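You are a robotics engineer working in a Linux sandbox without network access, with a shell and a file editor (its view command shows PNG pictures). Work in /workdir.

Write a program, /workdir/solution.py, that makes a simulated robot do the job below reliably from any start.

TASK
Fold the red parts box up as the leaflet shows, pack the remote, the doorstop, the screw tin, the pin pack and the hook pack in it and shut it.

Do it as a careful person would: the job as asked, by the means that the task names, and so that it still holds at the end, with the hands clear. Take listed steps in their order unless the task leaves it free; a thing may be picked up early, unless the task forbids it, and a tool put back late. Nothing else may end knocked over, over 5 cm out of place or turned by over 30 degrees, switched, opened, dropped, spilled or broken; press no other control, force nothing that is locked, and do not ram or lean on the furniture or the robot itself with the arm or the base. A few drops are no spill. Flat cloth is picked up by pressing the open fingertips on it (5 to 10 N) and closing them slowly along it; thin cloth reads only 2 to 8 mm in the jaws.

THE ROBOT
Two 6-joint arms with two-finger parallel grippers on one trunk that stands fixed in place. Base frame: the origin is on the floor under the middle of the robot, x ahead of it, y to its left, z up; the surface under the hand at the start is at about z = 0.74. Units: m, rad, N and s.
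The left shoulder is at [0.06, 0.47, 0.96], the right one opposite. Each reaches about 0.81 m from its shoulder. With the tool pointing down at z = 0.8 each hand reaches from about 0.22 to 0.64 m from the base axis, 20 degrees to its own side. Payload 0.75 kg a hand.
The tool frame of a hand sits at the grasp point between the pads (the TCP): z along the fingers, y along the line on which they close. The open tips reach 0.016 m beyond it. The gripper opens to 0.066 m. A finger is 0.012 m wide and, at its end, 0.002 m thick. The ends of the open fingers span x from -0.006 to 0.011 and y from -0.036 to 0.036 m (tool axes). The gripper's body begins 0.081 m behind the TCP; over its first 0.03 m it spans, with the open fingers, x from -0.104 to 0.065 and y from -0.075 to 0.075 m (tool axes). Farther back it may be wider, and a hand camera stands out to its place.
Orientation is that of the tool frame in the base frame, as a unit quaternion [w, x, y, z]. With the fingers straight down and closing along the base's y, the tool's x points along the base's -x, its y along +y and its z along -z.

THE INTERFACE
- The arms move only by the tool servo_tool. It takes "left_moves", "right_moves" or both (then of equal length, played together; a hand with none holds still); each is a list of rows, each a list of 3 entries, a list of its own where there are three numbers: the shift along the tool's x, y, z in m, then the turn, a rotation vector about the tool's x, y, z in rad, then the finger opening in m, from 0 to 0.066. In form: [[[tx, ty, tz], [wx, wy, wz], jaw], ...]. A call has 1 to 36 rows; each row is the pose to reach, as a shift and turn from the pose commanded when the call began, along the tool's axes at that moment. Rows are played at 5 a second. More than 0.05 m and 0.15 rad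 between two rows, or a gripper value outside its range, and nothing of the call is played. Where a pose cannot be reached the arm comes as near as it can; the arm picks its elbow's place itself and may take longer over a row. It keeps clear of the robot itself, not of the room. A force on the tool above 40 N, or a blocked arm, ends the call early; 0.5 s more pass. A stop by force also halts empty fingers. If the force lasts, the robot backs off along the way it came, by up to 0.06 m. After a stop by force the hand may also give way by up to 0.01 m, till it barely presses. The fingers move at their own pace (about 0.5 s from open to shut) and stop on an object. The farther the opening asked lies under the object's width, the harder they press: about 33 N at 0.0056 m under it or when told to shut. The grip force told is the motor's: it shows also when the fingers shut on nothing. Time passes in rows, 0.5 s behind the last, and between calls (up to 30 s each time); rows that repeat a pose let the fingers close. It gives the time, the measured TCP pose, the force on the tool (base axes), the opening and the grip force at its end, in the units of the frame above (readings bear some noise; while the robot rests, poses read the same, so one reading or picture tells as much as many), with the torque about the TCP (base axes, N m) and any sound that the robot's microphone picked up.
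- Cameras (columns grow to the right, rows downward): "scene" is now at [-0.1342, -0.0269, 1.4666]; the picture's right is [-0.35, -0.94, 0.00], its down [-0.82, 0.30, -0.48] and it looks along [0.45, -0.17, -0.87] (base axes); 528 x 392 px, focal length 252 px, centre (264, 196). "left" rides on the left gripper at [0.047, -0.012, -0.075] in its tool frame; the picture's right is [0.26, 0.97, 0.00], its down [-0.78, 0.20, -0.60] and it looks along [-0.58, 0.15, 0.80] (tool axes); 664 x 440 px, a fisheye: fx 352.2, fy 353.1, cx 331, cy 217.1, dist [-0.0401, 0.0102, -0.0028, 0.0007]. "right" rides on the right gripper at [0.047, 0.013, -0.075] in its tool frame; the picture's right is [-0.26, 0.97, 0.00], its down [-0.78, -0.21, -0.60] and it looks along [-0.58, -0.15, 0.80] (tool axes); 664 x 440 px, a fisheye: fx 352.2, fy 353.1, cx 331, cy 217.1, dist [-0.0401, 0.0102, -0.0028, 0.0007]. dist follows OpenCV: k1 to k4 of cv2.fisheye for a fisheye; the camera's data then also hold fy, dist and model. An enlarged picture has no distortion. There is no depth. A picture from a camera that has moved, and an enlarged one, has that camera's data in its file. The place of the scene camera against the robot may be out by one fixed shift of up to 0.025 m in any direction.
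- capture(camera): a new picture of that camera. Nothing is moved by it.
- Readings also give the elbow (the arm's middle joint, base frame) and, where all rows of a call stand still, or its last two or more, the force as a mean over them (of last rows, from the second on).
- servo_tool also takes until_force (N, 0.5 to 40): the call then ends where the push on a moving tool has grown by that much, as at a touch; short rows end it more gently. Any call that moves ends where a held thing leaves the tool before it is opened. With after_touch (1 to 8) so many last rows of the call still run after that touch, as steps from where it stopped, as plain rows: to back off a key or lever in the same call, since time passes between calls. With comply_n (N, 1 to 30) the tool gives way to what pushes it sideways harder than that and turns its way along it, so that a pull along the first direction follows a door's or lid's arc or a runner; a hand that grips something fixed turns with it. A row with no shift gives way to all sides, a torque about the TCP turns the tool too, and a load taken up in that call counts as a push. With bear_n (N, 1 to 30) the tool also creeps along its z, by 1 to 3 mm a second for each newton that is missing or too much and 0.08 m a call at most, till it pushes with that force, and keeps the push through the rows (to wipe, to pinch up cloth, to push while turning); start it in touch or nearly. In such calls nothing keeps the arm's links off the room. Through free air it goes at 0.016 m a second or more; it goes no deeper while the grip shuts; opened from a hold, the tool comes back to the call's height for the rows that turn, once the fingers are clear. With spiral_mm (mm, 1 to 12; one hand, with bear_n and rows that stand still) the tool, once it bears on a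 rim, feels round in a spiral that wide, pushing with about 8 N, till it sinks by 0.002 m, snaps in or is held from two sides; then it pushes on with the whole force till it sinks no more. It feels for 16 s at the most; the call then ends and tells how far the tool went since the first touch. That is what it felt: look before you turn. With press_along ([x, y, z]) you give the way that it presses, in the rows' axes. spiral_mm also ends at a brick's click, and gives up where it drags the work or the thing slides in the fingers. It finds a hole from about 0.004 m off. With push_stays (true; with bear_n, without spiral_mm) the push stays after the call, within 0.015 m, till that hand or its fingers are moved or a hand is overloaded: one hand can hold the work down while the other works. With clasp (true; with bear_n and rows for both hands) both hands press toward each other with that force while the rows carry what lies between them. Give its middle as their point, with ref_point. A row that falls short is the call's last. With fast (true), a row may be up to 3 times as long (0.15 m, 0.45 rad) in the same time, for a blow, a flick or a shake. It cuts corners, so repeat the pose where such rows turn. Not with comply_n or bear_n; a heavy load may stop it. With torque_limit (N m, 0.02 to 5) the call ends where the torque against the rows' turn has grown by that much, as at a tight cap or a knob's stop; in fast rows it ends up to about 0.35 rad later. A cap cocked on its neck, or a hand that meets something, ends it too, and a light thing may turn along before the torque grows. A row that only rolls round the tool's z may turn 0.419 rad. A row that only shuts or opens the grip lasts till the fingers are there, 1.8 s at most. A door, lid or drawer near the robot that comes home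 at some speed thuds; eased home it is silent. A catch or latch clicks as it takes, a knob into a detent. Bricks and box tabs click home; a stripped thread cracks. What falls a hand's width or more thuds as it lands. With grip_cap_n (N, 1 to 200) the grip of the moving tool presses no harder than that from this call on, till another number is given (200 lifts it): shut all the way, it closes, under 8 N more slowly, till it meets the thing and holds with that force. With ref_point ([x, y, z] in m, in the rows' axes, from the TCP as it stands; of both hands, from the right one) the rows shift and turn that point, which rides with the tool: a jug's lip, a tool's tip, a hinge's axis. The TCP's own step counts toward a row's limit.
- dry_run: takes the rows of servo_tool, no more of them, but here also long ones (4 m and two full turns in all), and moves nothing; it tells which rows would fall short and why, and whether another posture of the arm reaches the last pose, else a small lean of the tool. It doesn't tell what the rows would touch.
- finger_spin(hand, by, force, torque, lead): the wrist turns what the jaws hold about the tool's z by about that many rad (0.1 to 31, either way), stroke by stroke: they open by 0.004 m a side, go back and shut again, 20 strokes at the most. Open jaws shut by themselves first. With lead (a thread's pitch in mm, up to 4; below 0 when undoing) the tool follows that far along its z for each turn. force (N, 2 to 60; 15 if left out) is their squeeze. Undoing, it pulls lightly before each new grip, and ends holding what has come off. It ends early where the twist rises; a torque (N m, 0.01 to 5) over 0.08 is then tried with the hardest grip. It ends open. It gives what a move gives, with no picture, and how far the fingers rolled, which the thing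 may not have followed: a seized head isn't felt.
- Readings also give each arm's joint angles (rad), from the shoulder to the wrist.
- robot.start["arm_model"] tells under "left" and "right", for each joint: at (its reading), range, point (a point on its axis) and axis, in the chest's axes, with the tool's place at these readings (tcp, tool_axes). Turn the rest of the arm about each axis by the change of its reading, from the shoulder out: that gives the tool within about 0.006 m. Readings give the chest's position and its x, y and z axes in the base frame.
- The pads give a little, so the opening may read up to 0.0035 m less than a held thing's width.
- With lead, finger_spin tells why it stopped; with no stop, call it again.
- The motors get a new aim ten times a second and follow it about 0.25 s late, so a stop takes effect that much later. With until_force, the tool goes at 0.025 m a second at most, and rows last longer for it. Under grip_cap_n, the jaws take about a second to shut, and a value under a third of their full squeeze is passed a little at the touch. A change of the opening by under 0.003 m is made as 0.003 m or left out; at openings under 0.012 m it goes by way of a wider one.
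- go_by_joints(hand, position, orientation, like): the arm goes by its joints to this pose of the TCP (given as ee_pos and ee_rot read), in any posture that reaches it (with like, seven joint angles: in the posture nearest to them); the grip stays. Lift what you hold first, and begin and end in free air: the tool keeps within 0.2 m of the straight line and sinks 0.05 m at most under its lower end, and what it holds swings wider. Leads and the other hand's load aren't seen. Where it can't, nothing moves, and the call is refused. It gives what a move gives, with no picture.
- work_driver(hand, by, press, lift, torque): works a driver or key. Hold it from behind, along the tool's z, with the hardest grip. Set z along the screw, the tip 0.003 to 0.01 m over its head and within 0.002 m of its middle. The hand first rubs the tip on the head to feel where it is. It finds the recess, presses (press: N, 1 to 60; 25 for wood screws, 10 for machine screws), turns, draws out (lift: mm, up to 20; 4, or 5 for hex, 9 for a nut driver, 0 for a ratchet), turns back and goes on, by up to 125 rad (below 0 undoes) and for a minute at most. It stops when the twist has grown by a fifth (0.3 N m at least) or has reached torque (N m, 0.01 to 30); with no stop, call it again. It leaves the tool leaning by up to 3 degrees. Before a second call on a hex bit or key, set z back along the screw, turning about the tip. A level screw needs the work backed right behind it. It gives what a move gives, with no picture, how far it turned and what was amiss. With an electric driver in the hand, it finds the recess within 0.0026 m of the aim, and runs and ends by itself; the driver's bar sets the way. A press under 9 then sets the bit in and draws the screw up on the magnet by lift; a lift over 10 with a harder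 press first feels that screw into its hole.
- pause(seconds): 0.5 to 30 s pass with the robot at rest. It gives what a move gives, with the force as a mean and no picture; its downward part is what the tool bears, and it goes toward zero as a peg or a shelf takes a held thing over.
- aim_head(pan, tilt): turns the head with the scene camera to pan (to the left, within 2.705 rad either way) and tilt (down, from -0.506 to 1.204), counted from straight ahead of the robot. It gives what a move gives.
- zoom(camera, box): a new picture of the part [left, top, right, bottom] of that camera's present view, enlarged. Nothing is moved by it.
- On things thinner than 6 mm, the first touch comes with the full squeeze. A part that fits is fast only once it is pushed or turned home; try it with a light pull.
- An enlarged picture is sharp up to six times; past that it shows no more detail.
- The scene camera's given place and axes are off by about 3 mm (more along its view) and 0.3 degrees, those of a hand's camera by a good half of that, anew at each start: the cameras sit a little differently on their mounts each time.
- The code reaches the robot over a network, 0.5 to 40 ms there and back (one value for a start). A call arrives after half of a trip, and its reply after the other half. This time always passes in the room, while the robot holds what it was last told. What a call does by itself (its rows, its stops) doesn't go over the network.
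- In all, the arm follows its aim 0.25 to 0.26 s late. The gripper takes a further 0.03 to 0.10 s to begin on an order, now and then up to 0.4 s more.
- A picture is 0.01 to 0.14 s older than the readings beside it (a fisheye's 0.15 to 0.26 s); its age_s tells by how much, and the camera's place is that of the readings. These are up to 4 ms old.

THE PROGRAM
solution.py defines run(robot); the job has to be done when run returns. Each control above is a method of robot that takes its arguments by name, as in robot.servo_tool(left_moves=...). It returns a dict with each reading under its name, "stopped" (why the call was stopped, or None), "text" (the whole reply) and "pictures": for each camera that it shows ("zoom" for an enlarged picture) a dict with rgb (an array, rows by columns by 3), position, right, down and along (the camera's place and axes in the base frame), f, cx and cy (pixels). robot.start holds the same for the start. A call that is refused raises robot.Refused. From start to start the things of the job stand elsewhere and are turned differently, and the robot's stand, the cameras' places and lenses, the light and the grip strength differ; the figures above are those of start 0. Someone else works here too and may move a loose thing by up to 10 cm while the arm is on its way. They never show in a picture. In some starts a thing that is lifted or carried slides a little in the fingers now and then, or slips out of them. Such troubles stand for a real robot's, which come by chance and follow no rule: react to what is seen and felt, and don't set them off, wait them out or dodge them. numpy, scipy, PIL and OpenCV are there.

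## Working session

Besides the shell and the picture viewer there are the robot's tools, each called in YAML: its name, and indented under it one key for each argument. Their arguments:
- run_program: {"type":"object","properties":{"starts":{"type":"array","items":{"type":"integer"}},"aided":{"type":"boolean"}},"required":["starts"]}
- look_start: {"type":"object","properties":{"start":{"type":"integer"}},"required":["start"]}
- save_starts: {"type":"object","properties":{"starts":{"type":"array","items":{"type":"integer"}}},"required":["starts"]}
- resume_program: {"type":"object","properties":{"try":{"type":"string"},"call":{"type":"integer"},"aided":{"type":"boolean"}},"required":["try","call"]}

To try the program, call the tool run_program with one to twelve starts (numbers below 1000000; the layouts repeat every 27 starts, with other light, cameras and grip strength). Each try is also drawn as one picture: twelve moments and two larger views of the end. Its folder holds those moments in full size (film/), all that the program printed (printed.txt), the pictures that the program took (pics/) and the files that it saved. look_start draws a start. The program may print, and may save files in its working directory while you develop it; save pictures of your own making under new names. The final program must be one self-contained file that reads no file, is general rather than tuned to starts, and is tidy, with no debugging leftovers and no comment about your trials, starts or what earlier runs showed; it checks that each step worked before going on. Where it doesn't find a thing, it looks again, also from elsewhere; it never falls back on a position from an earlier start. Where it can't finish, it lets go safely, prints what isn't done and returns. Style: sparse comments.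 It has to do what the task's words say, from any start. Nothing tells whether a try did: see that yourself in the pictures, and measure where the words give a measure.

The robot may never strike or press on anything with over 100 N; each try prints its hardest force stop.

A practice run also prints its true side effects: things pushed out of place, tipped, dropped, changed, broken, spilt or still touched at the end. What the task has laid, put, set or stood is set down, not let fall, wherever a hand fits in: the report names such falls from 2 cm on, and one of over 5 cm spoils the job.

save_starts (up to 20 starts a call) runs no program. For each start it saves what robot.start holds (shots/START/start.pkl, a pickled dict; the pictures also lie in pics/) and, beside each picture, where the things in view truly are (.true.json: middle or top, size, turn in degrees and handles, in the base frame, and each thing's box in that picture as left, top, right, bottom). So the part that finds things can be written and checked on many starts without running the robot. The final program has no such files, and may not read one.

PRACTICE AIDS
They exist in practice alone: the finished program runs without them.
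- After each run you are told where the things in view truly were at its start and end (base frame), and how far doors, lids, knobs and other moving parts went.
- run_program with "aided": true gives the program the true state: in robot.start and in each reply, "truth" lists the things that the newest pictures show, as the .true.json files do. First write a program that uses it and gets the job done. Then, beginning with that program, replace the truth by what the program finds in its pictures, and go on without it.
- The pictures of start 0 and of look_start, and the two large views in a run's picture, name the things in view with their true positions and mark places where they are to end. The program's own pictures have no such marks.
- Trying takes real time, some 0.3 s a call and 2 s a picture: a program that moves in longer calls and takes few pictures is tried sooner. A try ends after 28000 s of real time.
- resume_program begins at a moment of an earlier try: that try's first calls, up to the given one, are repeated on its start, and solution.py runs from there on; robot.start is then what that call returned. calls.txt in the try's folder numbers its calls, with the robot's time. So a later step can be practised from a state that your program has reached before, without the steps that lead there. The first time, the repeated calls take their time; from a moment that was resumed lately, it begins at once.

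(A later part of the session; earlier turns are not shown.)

```bash
cd /workdir; cat src/42_track.py src/50_fold.py src/60_front.py
```

```text
NAMES = list(PANELS)
CHART_CORNER = np.array([-0.2, -0.4])


def chart_panels():
    """Which panel lies at each square millimetre of the flat blank."""
    chart = np.full((400, 650), 255, np.uint8)
    for k, name in enumerate(NAMES):
        corners = (PANELS[name][3] - CHART_CORNER)[:, ::-1] * 8000 - 4
        cv2.fillPoly(chart, [np.round(corners).astype(np.int32)], k, shift=3)
    return chart


CHART = chart_panels()


def panel_at(xy):
    i = np.clip(np.nan_to_num((xy - CHART_CORNER) * 1000), 0, np.array(CHART.shape) - 1).astype(int)
    return CHART[i[..., 0], i[..., 1]]


def panel_edges():
    """Points round every panel but the floor: place, way out, panel, and whether the edge is cut or a crease."""
    parts = []
    for k, name in list(enumerate(NAMES))[1:]:
        X, out = edge_points(PANELS[name][3])
        kin = [j for j, other in enumerate(NAMES) if other == PANELS[name][0] or PANELS[other][0] == name]
        parts.append((X, out, np.full(len(X), k), ~np.isin(panel_at((X + 0.002 * out)[:, :2]), kin)))
    return map(np.concatenate, zip(*parts))


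RIM_AT, RIM_OUT, RIM_PANEL, RIM_CUT = panel_edges()


def family(name):
    return [name] + [kin for child in NAMES if PANELS[child][0] == name for kin in family(child)]


def placed_edges(box, eye, i):
    """The edge points i on the faces that the eye sees: place, way along, way out."""
    frames = box.frames()
    F = np.array([frames[name] for name in NAMES])[RIM_PANEL[i]]
    X = (F[:, :3, :3] @ RIM_AT[i, :, None])[..., 0] + F[:, :3, 3]
    out, normal = (F[:, :3, :3] @ RIM_OUT[i, :, None])[..., 0], F[:, :3, 2]
    behind = ((eye - X) * normal).sum(1, keepdims=True) < 0
    return X - CARD * normal * behind, np.cross(out, normal), out


def card_along(box, eye, X):
    """For each panel, how far past the points X the rays from the eye meet it."""
    frames, reach = box.frames(), norm(X - eye, axis=1)
    past = np.full((len(NAMES), len(X)), np.inf)
    for k, name in enumerate(NAMES):
        back = inv(frames[name])
        e, d = apply(back, eye), (X - eye) @ back[:3, :3].T
        t = (CARD / 2 - e[2]) / (d[:, 2] + 1e-12)
        past[k] = np.where(panel_at(e[:2] + t[:, None] * d[:, :2]) == k, (t - 1) * reach, np.inf)
    return past


def red_edges(box, eye, names):
    """The edge points of these panels at which the eye sees the red end."""
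    i = np.flatnonzero(np.isin(RIM_PANEL, [NAMES.index(name) for name in names]))
    X, along, out = placed_edges(box, eye, i)
    ray = (X - eye) / norm(X - eye, axis=1, keepdims=True)
    aside = np.cross(along, ray)
    aside *= np.sign((aside * out).sum(1, keepdims=True)) / (norm(aside, axis=1, keepdims=True) + 1e-9)
    inner, outer = np.split(card_along(box, eye, np.r_[X - 0.004 * out, X + 0.004 * aside]), 2, axis=1)
    inner[RIM_PANEL[i], np.arange(len(i))] = np.inf
    shows_cut = RIM_CUT[i] & ((out * ray).sum(1) < -0.35) & (outer.min(0) > 0.008)
    return i[(inner.min(0) > 0) & (np.isinf(outer.min(0)) | shows_cut)]


def tint_drop(view, uv, n, reach):
    """How much the red falls off across edges, at steps of half a pixel along their normals."""
    s = np.arange(-reach - 1.5, reach + 1.6, 0.5)
    tint = sample(view.tint, uv[:, None] + s[None, :, None] * n[:, None])
    return s[3:-3], (tint[:, :-6] - tint[:, 6:]) * (tint[:, :-6] > 0.25)


def edge_support(view, box, names):
    """For each red edge point that should be in sight, how clearly it shows."""
    eye = view.M[:3, 3]
    uv, n = across_edge(view, view.M, *placed_edges(box, eye, red_edges(box, eye, names)))
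    support = np.clip(tint_drop(view, uv, n, 1)[1].max(1) / 0.2, 0, 1)
    return support[view.holds(uv, 4) & ((sample(view.dark, uv) < 0.5) | (support > 0.5))]


def moved(B, x):
    return flat_pose(*(B[:2, 3] + x[:2]), yaw_of(B) + x[2])


def search_box(view, box, names):
    """Move the box to where these panels' edges match the picture best."""
    eye = view.M[:3, 3]
    i = red_edges(box, eye, names)
    X, along, out = placed_edges(box, eye, i[::len(i) // 200 + 1])
    n, local, start = across_edge(view, view.M, X, along, out)[1], apply(inv(box.B), X), box.B[:2, 3]
    for span, step, twists in ((0.12, 0.01, np.arange(-30, 31, 3)), (0.015, 0.003, np.arange(-4, 4.1, 1))):
        blur = 0.6 * step * view.f[0] / norm(box.B[:3, 3] - eye)
        slopes = np.dstack(np.gradient(cv2.GaussianBlur(np.clip(view.tint, 0.2, 0.4), (0, 0), blur))[::-1])
        slopes = np.pad(slopes, ((1, 1), (1, 1), (0, 0)))
        shifts = np.mgrid[-span:span + 1e-6:step, -span:span + 1e-6:step, :1].reshape(3, -1).T
        scores = []
        for twist in np.radians(twists):
            uv = view.project(apply(moved(box.B, [0, 0, twist]), local) + shifts[:, None])
            u, v = np.moveaxis(np.clip(uv + 1, 0, np.array(slopes.shape[1::-1]) - 1).astype(int), -1, 0)
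            scores.append(-(slopes[v, u] * n).sum((1, 2)) * (1 - norm(box.B[:2, 3] + shifts[:, :2] - start, axis=1)))
        a, b = np.unravel_index(np.argmax(scores), np.shape(scores))
        box.B = moved(box.B, [*shifts[b, :2], np.radians(twists[a])])


def refine_box(view, box, names, free, reaches):
    """Fit the box's pose and the free creases' angles to the edges of these panels."""
    eye = view.M[:3, 3]
    for reach in reaches:
        i = red_edges(box, eye, names)
        uv, n = across_edge(view, view.M, *placed_edges(box, eye, i))
        s, drop = tint_drop(view, uv, n, reach)
        near = np.clip(drop, 0, None) ** 4 * (abs(s - s[(drop - 0.01 * abs(s)).argmax(1), None]) < 1.6)
        good = (drop.max(1) > 0.1) & view.holds(uv, 4)
        found = (uv + n * (near @ s / (near.sum(1) + 1e-12))[:, None])[good]

        def changed(x):
            return box.but(moved(box.B, x), {name: box.angle[name] + 100 * d for name, d in zip(free, x[3:])})

        def off(x):
            return ((view.project(placed_edges(changed(x), eye, i[good])[0]) - found) * n[good]).sum(1), 15 * x
        best = changed(fit(off, np.zeros(3 + len(free)), 0.2 * reach + 0.3, 2)[0])
        box.B, box.angle = best.B, best.angle


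def read_box(view, box, unknown):
    """Update the box from a picture; unknown gives the range of the creases that have been worked on.
    Returns the share of its edges that show where they should."""
    if box.angle['back'] + box.angle['lid'] > 75 or 'lid' in unknown:
        view.tint[ndimage.binary_fill_holes(view.tint > 0.3) & ndimage.binary_dilation(view.tint < 0.3, iterations=2)
                  & ndimage.binary_erosion(ndimage.binary_fill_holes(view.tint > 0.3), iterations=2)] = 0.5
    unsure = {kin for name in unknown for kin in family(name)}
    known = [name for name in NAMES if name not in unsure]
    free = [name for name in NAMES if abs(box.angle[name]) > 15 and name not in box.fixed]
    search_box(view, box, known)
    refine_box(view, box, known, [name for name in free if name in known], (5, 3))
    for name, (least, most) in unknown.items():
        angles = np.arange(least, most + 1, 2)
        scores = [(edge_support(view, box.but(box.B, {name: a}), family(name)) - 0.35).sum() for a in angles]
        box.angle[name] = float(angles[np.argmax(scores)])
    refine_box(view, box, NAMES, list({*free, *unknown}), (3, 2))
    support = edge_support(view, box, NAMES)
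    return support.sum() / max(len(support), 150)


def locate(rig, box, unknown={}):
    """Look where the box is now, and how the creases in unknown stand."""
    for margin in (0.03, 0.14):
        states = [box] + [box.but(box.B, {name: a}) for name, (least, most) in unknown.items()
                          for a in np.linspace(least, most, 4)]
        X = np.concatenate([placed_edges(state, box.B[:3, 3], np.arange(0, len(RIM_AT), 9))[0] for state in states])
        view = rig.zoom(np.concatenate([X + step for step in ring(margin, 0, 4)]))
        found = box.but(box.B, {})
        share = read_box(view, found, unknown)
        print('   locate', round(share, 2), astr(found), '| T', tstr(rig.last))  # dbg
        if share > 0.7:
            box.B, box.angle = found.B, found.angle
            return
    raise Stopped('the box is not to be seen')


WIDE = OPEN + GAP
HOVER = 0.12
PRESS, FIRM = 21, 26
# Angle to which a crease is folded, and where it then comes to rest.
FOLDED, RESTS = [12, 30, 60, 75, 135, 150, 180], [0, 10, 25, 35, 76, 87, 110]
LENGTH = {'near': WALL, 'far': WALL, 'inner': INNER_END - INNER, 'near wing': WING_END - WING, 'far wing': WING_END - WING,
          'flap': FLAP_END - FLAP}


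class Section:
    """A panel's cross-section in its crease's frame, as its fold's angle changes."""

    def __init__(self, box, name):
        rim = [(RIM - FRONT, 0), (INNER - RIM, box.angle['top']), (0.003, box.angle['top'] + box.angle['inner'])]
        self.links = rim if name == 'front' else [(LENGTH[name], 0)]

    def least_lean(self, angle, inset):
        """The lean at which the inner finger clears the inner wall, which rides on the front wall."""
        if len(self.links) == 1:
            return 0
        a = angle + self.links[-1][1]
        y, z = self(angle)[1] + (INNER_END - INNER) * np.array([cosd(a), sind(a)])
        return np.degrees(np.arctan2(0.006 - y - inset, z)) - 5

    def __call__(self, angle):
        """Its outer face, and the corner that a finger's pad takes hold of."""
        p, outer = np.zeros(2), []
        for length, more in self.links:
            a = angle + more
            way, off = np.array([cosd(a), sind(a)]), CARD / 2 * np.array([sind(a), -cosd(a)])
            outer += [p + off + way * t for t in np.linspace(0, length, int(length / 0.0005))]
            p = p + way * length
        return np.array(outer), outer[-1] if len(self.links) > 1 else p - off


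def tip_height(lean):
    return CARD / 2 + 0.002 * max(sind(lean), 0)


def in_hand(points, inset, lean):
    """Across and up the fingers, from the tip that stands on the parent panel."""
    p = points - [-inset, tip_height(lean)]
    return p @ [cosd(lean), sind(lean)], p @ [-sind(lean), cosd(lean)]


def gap_for(section, angle, inset, lean):
    outer, end = section(angle)
    across, up = in_hand(np.r_[outer, [end]], inset, lean)
    return np.max((across - up * PAD_SLOPE)[up > min(0, up.max() - 1e-4)])


def rolling_way(section, rest, inset, tilt, most=36):
    """(angle, lean, gap) while the panel's edge sticks to the outer finger and the hand rolls."""
    angles = np.arange(rest, 110, 0.5)
    ends = np.array([section(a)[1] for a in angles])
    bite = in_hand(ends[0], inset, tilt)[1]
    way = [(angles[abs(in_hand(ends, inset, lean)[1] - bite).argmin()], lean) for lean in np.linspace(tilt, most, 14)]
    return [(angle, lean, gap_for(section, angle, inset, lean)) for angle, lean in way]


def sliding_way(section, rest, inset, target, most=40):
    """(angle, lean, gap) while the closing outer finger pushes the panel over."""
    radius, lean, way = min(0.8 * inset, 0.03), 0, []
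    for angle in np.linspace(rest, target, int(abs(target - rest) / 5) + 2):
        if way and angle > 55:
            lean = min(np.degrees(np.arctan2(radius * sind(angle), inset + radius * cosd(angle))), lean + 4.5, most)
        lean = max(lean, section.least_lean(angle, inset)) if way else 0
        across, up = in_hand(section(angle)[1], inset, lean)
        if way and across + up * PAD_SLOPE < 0.002:
            break
        way.append((angle, lean, gap_for(section, angle, inset, lean)))
    return way


def stand(C, inset, lean, gap, rise, flip, side=0):
    """The hand with one fingertip at inset inside the crease C."""
    R = turn(EX, lean) @ turn(EY, side) @ axes(-EZ, flip * EY)
    return C @ pose([0, -inset, tip_height(lean) + rise] - R @ [0.003, -flip * gap / 2, TIP], R)


def tips_at(p, R):
    return pose(p - R @ [0.003, 0, TIP], R)


def lifted(M, height):
    return pose([0, 0, height]) @ M


def pushing(M, point, force):
    return np.r_[force, np.cross(point - M[:3, 3], force)]


def easiest(arm, *groups):
    """Of (choice, way of poses) pairs, the choice that the arm follows best, with its first joints.
    A later group counts only where the earlier ones are hard to follow."""
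    best = (-np.inf,)
    for options in groups:
        best = max([best] + [(*arm.posture(way)[::-1], choice) for choice, way in options], key=lambda o: o[0])
        if best[0] > 0.1:
            break
    if best[0] < 0:
        raise Stopped('a place is out of reach')
    return best[2], best[1]


def withdraw(rig, arm, jaw=OPEN):
    """Open where the hand stands and leave along the fingers."""
    here = arm.goal
    rig.move(arm, [(here, jaw)] * 3, grip_cap_n=200)
    out = here @ pose([0, 0, -0.06])
    rig.move(arm, [out, lifted(out, max(TABLE + HOVER + TIP - out[2, 3], 0))], step=0.02)


def arrive(rig, arm, box, M, q):
    """Travel to M and make sure that the box is still where it was."""
    rig.travel(arm, M, q)
    before, angle = box.B, box.angle
    locate(rig, box)
    if abs(apply(box.B, EDGE[::40]) - apply(before, EDGE[::40])).max() > 0.005:
        raise Stopped('the box has moved')
    box.B, box.angle = before, angle


def pry(rig, box, name, target, hold=0, tilt=-2.5, along=0, hand_over=None):
    """One fingertip stands inside the crease while the other finger takes the panel's edge up and over."""
    arm, section, rest, press = rig.right, Section(box, name), box.angle[name], PRESS
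    reach, height = section(rest)[0].max(0)
    slack, clear = (0.001, 0.055) if name == 'front' else (0.0055, 0.008)
    inset = min(WIDE - slack - reach, 0.05)
    C, tilt = box.crease(name) @ pose([along, 0, 0]), tilt if rest < 4 else -1
    (flip, swerve), q = easiest(arm, *[[((flip, swerve), [stand(C, inset, 0, WIDE, HOVER, flip)] + [
        stand(C, inset, lean, 0.05, 0, flip, swerve * max(lean, 0)) for lean in (-5, 15, 23, 31, 40)])
        for flip in (1, -1) for swerve in {amount, -amount}] for amount in (0, 0.35, 0.5)])
    print('flip', flip, swerve)  # dbg
    more_press = 0

    def pressing(lean, gap, under=0., force=None):
        side = swerve * max(lean, 0)
        M = stand(C, inset, lean, min(gap, WIDE), 0.004 * abs(sind(side)), flip, side)
        force = (force or press) + more_press
        return M, gap - GAP - under, pushing(M, apply(C, [0, -inset, 0]), -force * EZ - 2 * C[:3, 1])

    def roll(way, under, force=None, **options):
        rig.move(arm, [pressing(lean, gap, under, force) for _, lean, gap in way], step=0.008, **options)

    outside = inset - (0.0055 - slack) * 1.5
    arrive(rig, arm, box, stand(C, outside, 0, WIDE, HOVER, flip), q)
    rig.move(arm, [(stand(C, outside, tilt, WIDE, rise, flip), OPEN) for rise in (height + clear, 0.008)], step=0.02,
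             grip_cap_n=200)
    rig.settle(arm)
    try:
        rig.move(arm, [stand(C, inset, tilt, WIDE, 0.004, flip), pressing(tilt, WIDE, 0, 18)], step=0.004)
        S(rig, arm, C, 'touch', flip)  # dbg
        more_press = np.clip(25 - arm.force[2], -8, 0)
        for _ in range(6):
            if rest > (33 if name == "front" else 45):
                break
            gap, press = gap_for(section, rest, inset, tilt), PRESS
            rig.move(arm, [pressing(tilt, gap, gap - gap_for(section, 55, inset, tilt))] * 5, grip_cap_n=12 if rest < 10 else 9)
            S(rig, arm, C, f'pinch {tilt:.1f} {rest:.0f} {gap - GAP:.4f}', flip)  # dbg
            if arm.width + GAP < gap_for(section, 42, inset, tilt) and rest > 15:
                rest = 50
                break
            press += np.clip(FIRM - arm.force[2], 0, 14) * (rest < 10)
            if rest < 4:
                more = np.clip(arm.width + GAP - gap, 0.001 - inset, 0.006)
                C, inset = C @ pose([0, more, 0]), inset + more
            way = rolling_way(section, rest, inset, tilt)
            roll(way[:1] * 2 + way, 0.008)
            S(rig, arm, C, 'want %.0f/%.0f/%.4f' % (*way[-1][:2], way[-1][2] - GAP), flip)  # dbg
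            slipped = arm.squeeze < 2
            roll([(0, lean, gap + 0.005) for _, lean, gap in way[:1:-3]] + [(0, -1, WIDE)], 0, 15, twist=0.12)
            if slipped and rest < 12:
                raise Stopped('the edge slipped')
            rest, tilt = min(np.interp(way[-1][0], FOLDED, RESTS), 30), -1
        else:
            raise Stopped('the edge sticks')
        way = sliding_way(section, rest, inset, target)
        roll(way + way[-1:], 0.001, PRESS, grip_cap_n=12)
        if hold:
            rig.pause(hold)
        S(rig, arm, C, 'want %.0f/%.0f/%.4f' % (*way[-1][:2], way[-1][2] - GAP), flip)  # dbg
        if hand_over:
            hand_over()
            rig.move(arm, [(stand(C, inset, way[-1][1], WIDE, 0.002, flip), OPEN)] * 2
                     + [stand(C, 0.061, 0, WIDE, rise, flip) for rise in (0.004, 0.072)], grip_cap_n=200)
            return flip
        back = [(0, lean, gap + 0.005) for angle, lean, gap in way[::-2] if angle > way[-1][0] / 2]
        roll(way[-1:] + back + [(0, 5, back[-1][2] + 0.005)], 0, 9, twist=0.12, grip_cap_n=200)
        rig.move(arm, [stand(C, inset, 0, arm.jaw + GAP, rise, flip) for rise in (0.004, HOVER)], step=0.025)
    except Stopped as why:
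        print('   pry stopped:', why)  # dbg
        withdraw(rig, arm)
        if hand_over:
            raise
    S(rig, arm, C, 'left', flip)  # dbg


def wall_grip(box, name, along, flip, bite=0.025):
    """The hand on a standing wall, from above."""
    C, angle = box.crease(name), box.angle[name]
    up = C[:3, :3] @ [0, cosd(angle), sind(angle)]
    return tips_at(apply(C, [along, -0.0034 * (name == 'front'), 0]) + up * (WALL - bite), axes(-up, flip * C[:3, 1]))


def slide_way(box, M, B):
    """The hand at M takes the box to B, turning it as far from the other things as the way allows."""
    half = between(box.B, B, 1, 9, 2)[0]
    half[1, 3] = min(box.B[1, 3], B[1, 3])
    return [M, half @ inv(box.B) @ M, B @ inv(box.B) @ M]


def shift_box(rig, box, B):
    """Slide the box to B by a standing wall, or else by pressing on its floor."""
    arm, walls = rig.right, [name for name in ('near', 'far') if box.angle[name] > 45] + ['front'] * ('front' in box.fixed)
    grips = [wall_grip(box, name, 0, flip) for name in walls for flip in (1, -1)]
    if not walls:
        B = pose(B[:3, 3], box.B[:3, :3])
        grips = [tips_at(apply(box.B, [0, -0.06, CARD]), turn(EZ, spin) @ DOWN) for spin in (0, 90, 180, 270)]
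    way, q = easiest(arm, [(way, [way[0] @ pose([0, 0, -0.09])] + way) for way in (slide_way(box, M, B) for M in grips)])
    arrive(rig, arm, box, lifted(way[0] @ pose([0, 0, -0.05]), 0.05), q)
    rig.move(arm, [(way[0] @ pose([0, 0, -0.04]), 0.04), way[0]], grip_cap_n=200)
    if walls:
        rig.move(arm, [(way[0], 0)] * 5, grip_cap_n=18)
        rig.move(arm, [lifted(M, 0.002) for M in way] + way[-1:], step=0.008, twist=0.04)
        rig.settle(arm, 0.004, 1)
    else:
        pull = 3 * unit(B[:3, 3] - box.B[:3, 3])
        rig.move(arm, [(M, 0.04, pushing(M, M[:3, 3], pull * (k > 0) - 8 * EZ)) for k, M in enumerate(way)], step=0.008)
    withdraw(rig, arm, 0.03 if walls else 0.04)
    box.B = B


def hold_down(rig, box, x):
    """Press the left fingertips on the flat inner wall."""
    arm, p = rig.left, apply(box.B, [x, 0.185, CARD])
    for tilt in (15, 25, 33, 40):
        ways = [[tips_at(p + EZ * rise, leaning(arm, p, tilt, spin)) for rise in (0.1, -0.02, 0)] for spin in (90, -90)]
        (q, ease), way = max(((arm.posture(way), way) for way in ways), key=lambda o: o[0][1] > 0.03)
        if ease > 0.03:
            break
    arrive(rig, arm, box, way[0], q)
    rig.move(arm, [(lifted(way[2], 0.01), 0.003), (way[2], 0.003, pushing(way[2], p, -13 * EZ))], grip_cap_n=200)


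def lift_off(rig, arm, height=0.1):
    rig.move(arm, [arm.goal, lifted(arm.goal, height)], step=0.025)


def ear_grip(box, name, angle, flip, bite=0.015, radius=0.035):
    """The hand on an ear from above, holding its wall about upright."""
    wall, held = PANELS[name][0], Box(box.B)
    held.angle[wall] = np.interp(angle, [0, 60], [90, 85])
    C, up = held.crease(name), held.frames()[wall][:3, :3] @ PANELS[wall][2]
    way, normal = C[:3, :3] @ [0, cosd(angle), sind(angle)], C[:3, :3] @ [0, -sind(angle), cosd(angle)]
    return tips_at(C[:3, 3] + up * (0.0247 - bite) + way * radius, axes(-up, flip * normal))


def fold_ear(rig, box, name, target):
    """Take a standing ear from above and turn it about its crease."""
    arm, rest = rig.right, box.angle[name]
    angles = np.linspace(rest, target, int((target - rest) / 6) + 2)
    ways = [[ear_grip(box, name, a, flip) for a in angles] for flip in (1, -1)]
    way, q = easiest(arm, [(way, [lifted(way[0], HOVER)] + way[::5] + way[-1:]) for way in ways])
    rig.travel(arm, lifted(way[0], 0.08), q)
    rig.move(arm, [(way[0] @ pose([0, 0, -0.03]), 0.05), way[0]], grip_cap_n=200)
    rig.move(arm, [(way[0], 0)] * 5, grip_cap_n=20)
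    print('   grip', arm.width, arm.force, tstr(rig.reply), 'D405', inv(box.B)[:3, :3] @ -way[0][:3, 0])  # dbg
    back = [M for M, a in zip(way, angles) if a > np.interp(target, FOLDED, RESTS)][::-1]
    rig.move(arm, way + way[-1:] * 20 + back, twist=0.12)
    withdraw(rig, arm, 0.025)


ROLLED = {'front': 90, 'top': 80, 'inner': 100, 'near front ear': 90, 'far front ear': 90}


def straddle(C, y, z, gap, flip, lean=0, side=0):
    """The hand across the crease C, its inner fingertip at (y, z) in the crease's frame."""
    return stand(C, -y, lean, gap, z - tip_height(lean), flip, side)


def rolled(angle):
    """Where the inner fingertip is and how far the jaws are open when the inner wall points this way."""
    top = np.interp(angle, [233, 257, 270], [0, 45, 65])
    hinge = np.array([0, RIM - FRONT]) + (INNER - RIM) * np.array([-sind(top), cosd(top)])
    tip = hinge + 0.042 * np.array([cosd(angle), sind(angle)]) + CARD / 2 * np.array([sind(angle), -cosd(angle)])
    across, up = [CARD / 2, RIM - FRONT + (INNER - RIM) * (top < 20)] - tip
    return *tip, max(across - up * PAD_SLOPE, 0.008)


def roll_front(rig, box):
    """The left hand keeps the raised front wall up while the right one regrips, rolls the inner wall in and pinches."""
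    left, right = rig.arms
    C = box.crease('front')
    near, far = C @ pose([-0.075, 0, 0]), C @ pose([0.05, 0, 0])
    ways = [[straddle(near, -0.022, z, 0.042, flip, -42, -15) for z in (0.15, 0.075, 0.044)] for flip in (1, -1)]
    (above, over, down), q = easiest(left, [(way, way) for way in ways])
    away = pose(C[:3, :3] @ [-0.03, 0.08, 0.02]) @ above
    rig.travel(left, away, q)

    def hand_over():
        rig.move(left, [(pose(C[:3, :3] @ [0, 0.03, 0.03]) @ over, 0.04), over], grip_cap_n=200)
        rig.settle(left)
        rig.move(left, [down], step=0.005)
    flip = pry(rig, box, 'front', 87, along=0.05, hand_over=hand_over)
    y, z, gap = rolled(212)
    rig.move(right, [straddle(far, y - 0.002, height, WIDE, flip) for height in (0.072, 0.052)], step=0.01)
    rig.move(right, [(straddle(far, y - 0.002, 0.048, gap + 0.004, flip), gap + GAP),
                     (straddle(far, y, z, gap, flip), gap - GAP)], step=0.004)
    rig.move(left, [(left.goal, 0.05), left.goal @ pose([0, 0, -0.08]), away, pose([0, 0.1, 0.03]) @ away], step=0.02)
    way = [(straddle(far, y, z, gap, flip), gap - GAP) for y, z, gap in map(rolled, range(220, 271, 10))]
    rig.move(right, [row for row in way for _ in range(3)] + [(way[-1][0], 0)] * 4, step=0.004)


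def press_home(rig, box, B):
    """The right hand takes the box to B by the pinched wall; the left one presses on its rim till both tabs click."""
    left, right = rig.arms
    way = slide_way(box, right.where(), B)
    rig.move(right, [lifted(M, 0.002) for M in way] + way[-1:], step=0.008, twist=0.04)
    M = right.where()
    box.B, box.angle = B, {**box.angle, **ROLLED}
    rig.move(right, [(M, 0, pushing(M, M[:3, 3], -12 * EZ))] * 4, grip_cap_n=8)
    box.fixed |= set(ROLLED)
    locate(rig, box)
    box.fixed -= set(ROLLED)
    C, before = box.crease('front'), rig.clicks
    for inward in (0.006, 0.004, 0.008):
        p = apply(C, [-0.08, -inward, 0.058])
        ways = [[tips_at(p + step, C[:3, :3] @ turn(EX, -tilt) @ turn(EY, -15) @ axes(-EZ, -EX))
                 for step in ([0, 0.1, 0.08], 0.025 * EZ, -0.04 * EZ, 0 * EZ)] for tilt in range(2, 13, 2)]
        away, above, _, down = way = next((way for way in ways if left.posture(way)[1] > 0.05), ways[-1])
        rig.travel(left, away, left.posture(way)[0])
        rig.move(left, [(above, 0.003)] + [lifted(down, 0.006)] * 3, grip_cap_n=200)
        rig.settle(left)
        try:
            for force in (15, 22, 28, 34, 40, 46):
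                rig.move(left, [(down, 0.003, pushing(down, p, -force * EZ))] * 5)
                show(rig, left, f'{force}', C);print(tstr(rig.reply))  # dbg
                if rig.clicks >= before + 2:
                    break
        except Stopped:
            pass
        rig.move(left, [above, away], step=0.025)
        if rig.clicks >= before + 2:
            break
    park(rig, left)
    withdraw(rig, right, 0.03)
    return rig.clicks - before
```

```bash
cd /workdir; cat src/44_items.py src/65_pack.py
```

```text
# Length, width and height; a thing's frame lies under its middle, with x along its length.
SIZES = {'remote': (0.14, 0.04, 0.019), 'doorstop': (0.09, 0.036, 0.022), 'screw tin': (0.05, 0.05, 0.021),
         'pin pack': (0.06, 0.04, 0.02), 'hook pack': (0.066, 0.042, 0.021)}
HUES = {'doorstop': (13, 35), 'pin pack': (37, 68), 'hook pack': (85, 170)}
ROUNDING = {'remote': 0.003, 'hook pack': 0.002}
CLEAR_ENOUGH = {'remote': 0.75, 'doorstop': 0.62, 'screw tin': 0.8, 'pin pack': 0.5, 'hook pack': 0.58}
SHELF = np.array([[x, y, TABLE] for x in (0.22, 0.78) for y in (-0.18, 0.42)])


def ring(radius, z, n=24):
    a = np.linspace(0, 2 * np.pi, n, endpoint=False)
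    return np.c_[radius * np.cos(a), radius * np.sin(a), np.full(n, z)]


def corners_of(name):
    """The corners of what shows in a thing's own colour."""
    length, width, height = SIZES[name]
    if name == 'screw tin':
        return ring(width / 2 - 0.0005, height)
    profile = [(-0.5, 0), (-0.5, 1), (0.5, 1), (0.5, 0)]
    if name == 'doorstop':
        profile[1:2] = [(-0.5, 0.1), (0.3, 1)]
    V = np.array([[x * length, y * width, z * height] for x, z in profile for y in (-0.5, 0.5)])
    inward = np.sign([0, 0, height / 2] - V) * ROUNDING.get(name, 0)
    return np.concatenate([V + inward * (1 - keep) for keep in np.eye(3)])


def balanced(view):
    """The picture with the table as plain white, and its hue and saturation."""
    rgb = cv2.GaussianBlur(view.rgb.astype(np.float32), (0, 0), 0.7) + 3
    grey = (np.ptp(rgb, axis=2) < 0.33 * rgb.max(2))
    grey &= rgb.sum(2) >= 0.7 * np.percentile(rgb.sum(2)[grey], 85)
    rgb /= np.median(rgb[grey], axis=0)
    return rgb, *np.moveaxis(cv2.cvtColor(rgb, cv2.COLOR_RGB2HSV), 2, 0)[:2]


def likeness(view, name):
    """A picture that rises by one or more where the thing's colour begins."""
    rgb, hue, saturation = balanced(view)
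    if name in HUES:
        return np.clip((saturation - 0.1) / 0.12, 0, 1) * (hue > HUES[name][0]) * (hue < HUES[name][1])
    if name == 'remote':
        return np.clip(-np.log(rgb.max(2)) / 0.4, 0, None) * np.clip((0.55 - saturation) / 0.15, 0, 1)
    return np.clip(np.log(rgb.min(2)) / 0.1 + 1, -4, None)


def silhouette(name, M, eye, n=48):
    """Points round a thing as the eye sees it, and the level ways out from them."""
    V = apply(M, corners_of(name))
    flat = (V - eye)[:, :2] / (eye[2] - V[:, 2:])
    hull = cv2.convexHull(flat.astype(np.float32), returnPoints=False)[:, 0]
    a, b = hull, np.roll(hull, -1)
    side = flat[b] - flat[a]
    ends = np.cumsum(norm(side, axis=1))
    s = (np.arange(n) + 0.5) * ends[-1] / n
    k = np.searchsorted(ends, s)
    length = norm(side[k], axis=1, keepdims=True)
    return V[b[k]] + (V[a[k]] - V[b[k]]) * (ends[k] - s)[:, None] / length, np.cross(np.c_[side[k] / length, s * 0], EZ)


def match_thing(view, image, name, places, yaws, depths):
    """For each place: how well the thing's outline shows there, and at which yaw."""
    scores = []
    for yaw in yaws:
        middle = places.mean(0)
        X, out = silhouette(name, pose(middle, rotvec([0, 0, yaw])), view.M[:3, 3])
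        X = X + (places - middle)[:, None]
        steps = [sample(image, view.project(X - d * out)) - sample(image, view.project(X + d * out)) for d in depths]
        scores.append(np.clip(steps, -0.3, 1).mean((0, 2)))
    return np.max(scores, 0), np.asarray(yaws)[np.argmax(scores, 0)]


def yaw_steps(name):
    return np.radians(np.arange(0, {'screw tin': 1, 'doorstop': 360}.get(name, 180), 10))


def square(middle, span, step):
    return middle + np.mgrid[-span:span + 1e-6:step, -span:span + 1e-6:step, :1].reshape(3, -1).T


def fit_thing(view, name, M, span, yaws):
    """The thing's pose within span of M, and the share of its outline that shows."""
    image, p = likeness(view, name), M[:3, 3]
    for span, step, depths, twist in ((span, 0.003, [0.004], 5), (0.004, 0.001, [0.001, 0.002, 0.003], 1.5),
                                      (0.001, 0.0005, [0.001, 0.002, 0.003], 0)):
        places = square(p, span, step)
        scores, found = match_thing(view, image, name, places, yaws, depths)
        p, yaw = places[scores.argmax()], found[scores.argmax()]
        yaws = yaw + np.radians(twist / 2) * np.arange(-2, 3)[:1 if name == 'screw tin' else 5]
    return pose(p, rotvec([0, 0, yaw])), match_thing(view, image, name, p[None], [yaw], [0.003])[0][0]


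def thing_guesses(view, name, region, z=TABLE):
    """The likeliest poses of a thing within a rectangle of the table."""
    image = likeness(view, name)
    places = table_grid(0.004, z, *np.c_[region.min(0), region.max(0)][:2]).reshape(-1, 3)
    around = [view.project(places + step + EZ * SIZES[name][2] * 0.8) for step in ring(0.015, 0, 8)]
    places = places[(sample(image, np.array(around)) > 0.7).mean(0) > 0.2]
    if not len(places):
        return
    scores, yaws = match_thing(view, image, name, places, yaw_steps(name), [0.004])
    for _ in range(3):
        k = scores.argmax()
        if scores[k] > 0.35:
            yield pose(places[k], rotvec([0, 0, yaws[k]]))
        scores[norm(places - places[k], axis=1) < 0.04] = 0


def on_card(box, p):
    return panel_at(apply(inv(box.B), p)[:2]) != 255


def find_thing(rig, box, name, views, last=None):
    """The pose of a thing, if a close look confirms it where it was last or where one of the views suggests."""
    def guesses():
        yield from [last] if last is not None else []
        for view, region in views:
            yield from sorted(thing_guesses(view, name, region), key=lambda M: -fit_thing(view, name, M, 0.003, [yaw_of(M)])[1])

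    best = (CLEAR_ENOUGH[name], None)
    for guess in guesses():
        guess = pose([*guess[:2, 3], TABLE + CARD * on_card(box, guess[:3, 3])], guess[:3, :3])
        view = rig.zoom(apply(guess, corners_of(name)), 8)
        M, score = fit_thing(view, name, guess, 0.009, yaw_steps(name))
        best = max(best, (score, M), key=lambda o: o[0])
        if score > 0.87:
            break
    print('   found', name, round(best[0], 2), None if best[1] is None else (np.round(best[1][:3, 3], 3), round(np.degrees(yaw_of(best[1])))))  # dbg
    return best[1]


SLOTS = {'remote': (0.056, -0.004), 'doorstop': (0, 0.022), 'screw tin': (0, -0.053), 'pin pack': (-0.055, 0.034),
         'hook pack': (-0.055, -0.04)}
CELL, MAP_CORNER = 0.004, np.array([0.1, -0.7])
MAP = table_grid(CELL, x=(MAP_CORNER[0], 0.9), y=(MAP_CORNER[1], 0.6))
PINCH = np.array([0.004, 0, TIP - 0.004])


def cells(X):
    i = np.clip(np.round((X[..., :2] - MAP_CORNER) / CELL).astype(int), 0, np.array(MAP.shape[:2]) - 1)
    return i[..., 0], i[..., 1]


def disc(radius):
    n = int(round(radius / CELL))
    return (np.hypot(*np.mgrid[-n:n + 1, -n:n + 1]) < n + 0.3).astype(np.uint8)


def solid(name, z=1):
    """Points that fill a thing's footprint, at its top or bottom."""
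    length, width, height = SIZES[name]
    X = np.mgrid[-length / 2:length / 2:36j, -width / 2:width / 2:16j, :1].reshape(3, -1).T + EZ * height * z
    return X[norm(X[:, :2], axis=1) < width / 2 + 0.001] if name == 'screw tin' else X


def heights_of(X):
    heights = np.zeros(MAP.shape[:2], np.float32)
    np.maximum.at(heights, cells(X), X[:, 2] - TABLE)
    return heights


def strangers(view, box, things):
    """How high everything else on the table may stand, from what hides the table in the picture."""
    rgb, _, saturation = balanced(view)
    light, frames = rgb.max(2), box.frames()
    other = ((saturation > 0.13) | (light < 0.55) | (abs(light / cv2.GaussianBlur(light, (0, 0), 2.5) - 1) > 0.05)).astype(np.uint8)
    ours = [apply(M, np.r_[solid(name), solid(name, 0)]) for name, M in things.items()]
    ours += [apply(frames[name], np.insert(PANELS[name][3], 2, 0, axis=1)) for name in NAMES]
    for X in ours:
        uv = view.project(np.concatenate([X + step for step in ring(0.012, 0, 8)]))
        cv2.fillConvexPoly(other, cv2.convexHull(uv.astype(np.int32)), 0)
    other = cv2.morphologyEx(other, cv2.MORPH_CLOSE, cv2.getStructuringElement(cv2.MORPH_ELLIPSE, (17, 17)))
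    levels = []
    for z in np.arange(0, 0.2, 0.01):
        uv = (view.project(MAP + EZ * z) - 0.5).astype(np.float32)
        levels.append(cv2.remap(other, uv[..., 0], uv[..., 1], cv2.INTER_NEAREST))
    tall = 0.01 * np.cumprod([cv2.erode(level, disc(0.016)) for level in levels], axis=0).sum(0).astype(np.float32)
    low = cv2.morphologyEx(levels[0] & levels[1], cv2.MORPH_OPEN, disc(0.008))
    return np.maximum(cv2.dilate(tall, disc(0.02)), 0.03 * low)


def hand_points(jaw):
    fingers = [[0.004 + x * (0.005 + 0.33 * min(back, 0.05)), side * (jaw / 2 + 0.001 + y * (0.002 + 0.3 * back)), TIP - back]
               for back in np.arange(0, 0.1, 0.006) for x in (-1, 0, 1) for y in (0, 1) for side in (-1, 1)]
    parts = [np.mgrid[-0.04:0.04:7j, -0.08:0.08:13j, -0.11:-0.08:2j], np.mgrid[-0.11:0.07:15j, -0.03:0.03:5j, -0.12:-0.075:3j],
             np.mgrid[-0.05:0.05:5j, -0.05:0.05:5j, -0.24:-0.12:5j]]
    return np.concatenate([fingers] + [part.reshape(3, -1).T for part in parts])


class Clutter:
    """Heights on the table of what must not be touched, and of the things that may be nudged."""

    def __init__(self, others, box, things, but):
        frames = box.frames()
        card = np.concatenate([apply(frames[name], RIM_AT[RIM_PANEL == k]) for k, name in enumerate(NAMES)])
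        self.firm = np.maximum(others, cv2.morphologyEx(heights_of(card[card[:, 2] > TABLE + 0.01]), cv2.MORPH_CLOSE, disc(CELL)))
        rest = [apply(M, solid(name)) for name, M in things.items() if name != but]
        self.loose = heights_of(np.concatenate(rest + [np.zeros((0, 3))]))

    def hits(self, X):
        i, z = cells(X), X[..., 2] - TABLE
        return 4 * (self.firm[i] > np.maximum(z, 0)).sum() + (self.loose[i] > np.maximum(z, 0)).sum() + 4 * (z < -0.002).sum()


def within_reach(arm, M):
    """A quick test by the wrist's distance from the shoulder."""
    upper, fore, hand = (norm(b - a) for a, b in zip(arm.points[[1, 2, 4]], [*arm.points[[2, 4]], arm.home[:3, 3]]))
    return norm(M[:3, 3] - hand * M[:3, 2] - arm.points[1]) < upper + fore


def grasps(arm, name, T, clutter, tilts, slopes=(0,), skews=(0,)):
    """(cost, pose, opening) of the ways to take the thing at T, cheapest first."""
    width, found = SIZES[name][1], []
    middle = apply(T, [0.012 * (name == 'doorstop'), 0, 0])
    spins, skews = (range(0, 360, 15), (0,)) if name == 'screw tin' else ((0, 180), skews)
    for spin, tilt, slope, twist in itertools.product(spins, tilts, slopes, skews):
        R = T[:3, :3] @ turn(EZ, spin + twist) @ turn(EX, slope) @ turn(EY, -tilt) @ DOWN
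        height = 0.008 + 0.002 * abs(sind(tilt)) + width / 2 * abs(sind(slope)) - 0.002 * (slope != 0)
        M = pose(middle + EZ * height - R @ PINCH, R)
        if within_reach(arm, M):
            least = width / cosd(twist) + 0.01 * abs(sind(twist)) + SIZES[name][2] * abs(sind(slope))
            cost, jaw = min((0.3 * clutter.hits(apply(M, hand_points(jaw))) + 0.01 / max(jaw - least, 0.001), jaw)
                            for jaw in np.minimum(least + np.array([0.024, 0.016, 0.01]), OPEN))
            found.append((cost + (tilt / 30) ** 2 + (slope / 9) ** 2 + (twist / 15) ** 2, M, jaw))
    return sorted(found, key=lambda grasp: grasp[0])


def hover_over(M):
    return lifted(M @ pose([0, 0, -0.03]), 0.025)


def carry_way(name, T, G, goal, clutter):
    """The hand's lowest clear way from the grasp G on the thing at T to where the thing lies at goal."""
    end = goal @ inv(T) @ G
    X = np.r_[hand_points(SIZES[name][1]), apply(inv(G) @ T, solid(name, 0)[::7] * 1.2)]
    X = apply(G, X)
    for height in np.arange(0.015, 0.16, 0.01):
        line = between(lifted(G, height), lifted(end, height), 0.015, 0.15)
        if not any(clutter.hits(apply(M @ inv(G), X) - EZ * 0.012) for M in line):
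            break
    return [G, lifted(G, height), lifted(end, height), end]


def feasible(arm, way):
    q, ease = arm.posture([lifted(hover_over(way[0]), 0.09), hover_over(way[0])] + way + [lifted(way[-1], 0.09)])
    return q if ease > 0.03 else None


def into_box(arm, box, name, T, clutter):
    """A plan for one hand to carry the thing to its place in the box."""
    slot, width = box.B @ pose([*SLOTS[name], CARD]), SIZES[name][1]
    for cost, G, jaw in grasps(arm, name, T, clutter, (0, 10, 18, -10))[:16]:
        for spin in sorted((90, -90), key=lambda spin: -G[:3, 1] @ slot[:3, :3] @ turn(EZ, spin) @ EY):
            twist = yaw_of(G @ pose(R=DOWN)) - yaw_of(T) if name == 'screw tin' else 0
            goal = slot @ pose(R=turn(EZ, spin - np.degrees(twist)))
            end = apply(goal @ inv(T) @ G, hand_points(width))
            if cost < 4 and not (clutter.firm[cells(end)] > np.maximum(end[:, 2] - TABLE, 0.01) + 0.006).any():
                way = carry_way(name, T, G, goal, clutter)
                q = feasible(arm, way)
                if q is not None:
                    return arm, q, jaw, way, goal


def to_relay(arm, other, name, T, clutter, limit):
    """A plan for one hand to set the thing down where the other one reaches it."""
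    options = [g for g in grasps(arm, name, T, clutter, (0, 10, 18, 26, 32, 38, -10), (0, 8, 15, -8, -15), (0, 12, 24, -12, -24))
               if g[0] < limit]
    spots = sorted(square(np.array([0.35, 0.01, TABLE]), 0.1, 0.02), key=lambda p: norm(p[:2] - [0.33, 0]))
    room = np.r_[solid(name, 0)[::5] * [1, 1.9, 1], solid(name, 0)[::5] * [1 + 0.03 / SIZES[name][0], 1, 1]]
    for cost, G, jaw in [g for g in options if feasible(arm, [g[1]]) is not None][:4]:
        swing = np.arctan2(*(spots[0] - arm.points[0])[1::-1]) - np.arctan2(*(T[:3, 3] - arm.points[0])[1::-1])
        for p, more in itertools.product(spots, (0, 25, -25, 50, -50, 90, -90)):
            goal = pose(p, turn(EZ, np.degrees(swing) + more) @ T[:3, :3])
            end = goal @ inv(T) @ G
            if (p[0] > 0.29 and norm((p - other.points[0])[:2]) < 0.575 and within_reach(arm, end)
                    and not clutter.hits(np.r_[apply(goal, room), apply(end, hand_points(jaw))])):
                way = carry_way(name, T, G, goal, clutter)
                q = feasible(arm, way)
                if q is not None:
                    print('   relay cost', round(cost, 1), 'jaw', jaw)  # dbg
                    return arm, q, jaw, way, goal


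def fetch(rig, name, T, plan, trust):
    """Take the thing at T and set it down as planned. False if it is not there or is lost on the way."""
    arm, q, jaw, (G, up, over, end), _ = plan
    hover = hover_over(G)
    rig.travel(arm, lifted(hover, 0.09), q)
    rig.move(arm, [(hover, OPEN), hover, hover], grip_cap_n=200)
    seen, score = fit_thing(rig.hand_view(arm), name, T, 0.015, yaw_of(T) + np.radians([-6, -3, 0, 3, 6]))
    print('   hand sees', name, round(score, 2), np.round((seen - T)[:3, 3] * 1000, 1), np.degrees(wrap(yaw_of(seen) - yaw_of(T))).round(1), 'z', np.round(G[:3, 2], 2))  # dbg
    if score < 0.55 and not trust:
        rig.move(arm, [lifted(hover, 0.09)], step=0.025)
        return False
    if score > 0.55:
        G, up = (pose(seen[:3, 3] - T[:3, 3]) @ M for M in (G, up))
    try:
        rig.move(arm, [(lifted(G, 0.025), jaw)] * 2)
        rig.settle(arm, 0.0015, 2)
        rig.move(arm, [G, G], step=0.008)
        rig.settle(arm, 0.002, 1)
        show(rig, arm, 'down')  # dbg
        rig.move(arm, [(G, 0)] * 8, grip_cap_n=9)
        show(rig, arm, 'grip')  # dbg
        held = arm.width
        if not 0.012 < held < jaw - 0.003:
            raise Stopped('nothing is held')
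        rig.move(arm, [up], step=0.008, carrying=True)
        rig.move(arm, [over, lifted(end, 0.028)], carrying=True)
        rig.settle(arm, 0.0015, 2)
        rig.move(arm, [lifted(end, -0.001)] * 3, step=0.007, carrying=True)
        show(rig, arm, 'set');truth_of(rig, name)  # dbg
        rig.move(arm, [(arm.goal, min(held + 0.009, OPEN))] * 5, grip_cap_n=200)
        done = True
    except Stopped:
        rig.move(arm, [(arm.goal, min(max(arm.width, SIZES[name][1]) + 0.008, OPEN))] * 4, grip_cap_n=200)
        done = False
    rig.move(arm, [lifted(arm.goal, 0.03)], step=0.01)
    rig.move(arm, [lifted(arm.goal, 0.06)], step=0.025)
    return done


def is_packed(box, name, M):
    X = apply(inv(box.B) @ M, solid(name))
    return abs(X[:, 0]).max() < 0.092 and -0.092 < X[:, 1].min() and X[:, 1].max() < 0.076


def pack(rig, box):
    things, missed = {}, {}
    for _ in range(24):
        for arm in rig.arms:
            park(rig, arm)
        locate(rig, box)
        shelf, inside = rig.zoom(SHELF), apply(box.B, [[x, y, 0] for x in (-0.16, 0.16) for y in (-0.2, 0.12)])
        views = [(rig.zoom(inside), inside), (shelf, SHELF)]
        things = {name: find_thing(rig, box, name, views, things.get(name)) for name in SIZES}
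        things = {name: M for name, M in things.items() if M is not None}
        others = strangers(shelf, box, things)
        todo = [name for name, M in things.items() if not is_packed(box, name, M)]
        if not todo:
            return [name for name in SIZES if name not in things]
        for limit, name in itertools.product((5, 12), todo):
            T, clutter = things[name], Clutter(others, box, things, name)
            plan = (into_box(rig.right, box, name, T, clutter) or to_relay(rig.left, rig.right, name, T, clutter, limit)
                    or to_relay(rig.right, rig.right, name, T, clutter, limit))
            if plan:
                break
        else:
            raise Failed('no way to take ' + ', '.join(todo))
        print('PLAN', name, plan[0].name)  # dbg
        if fetch(rig, name, T, plan, name in missed and norm(missed[name] - T[:3, 3]) < 0.004):
            things[name] = plan[-1]
        else:
            missed[name] = T[:3, 3]
```

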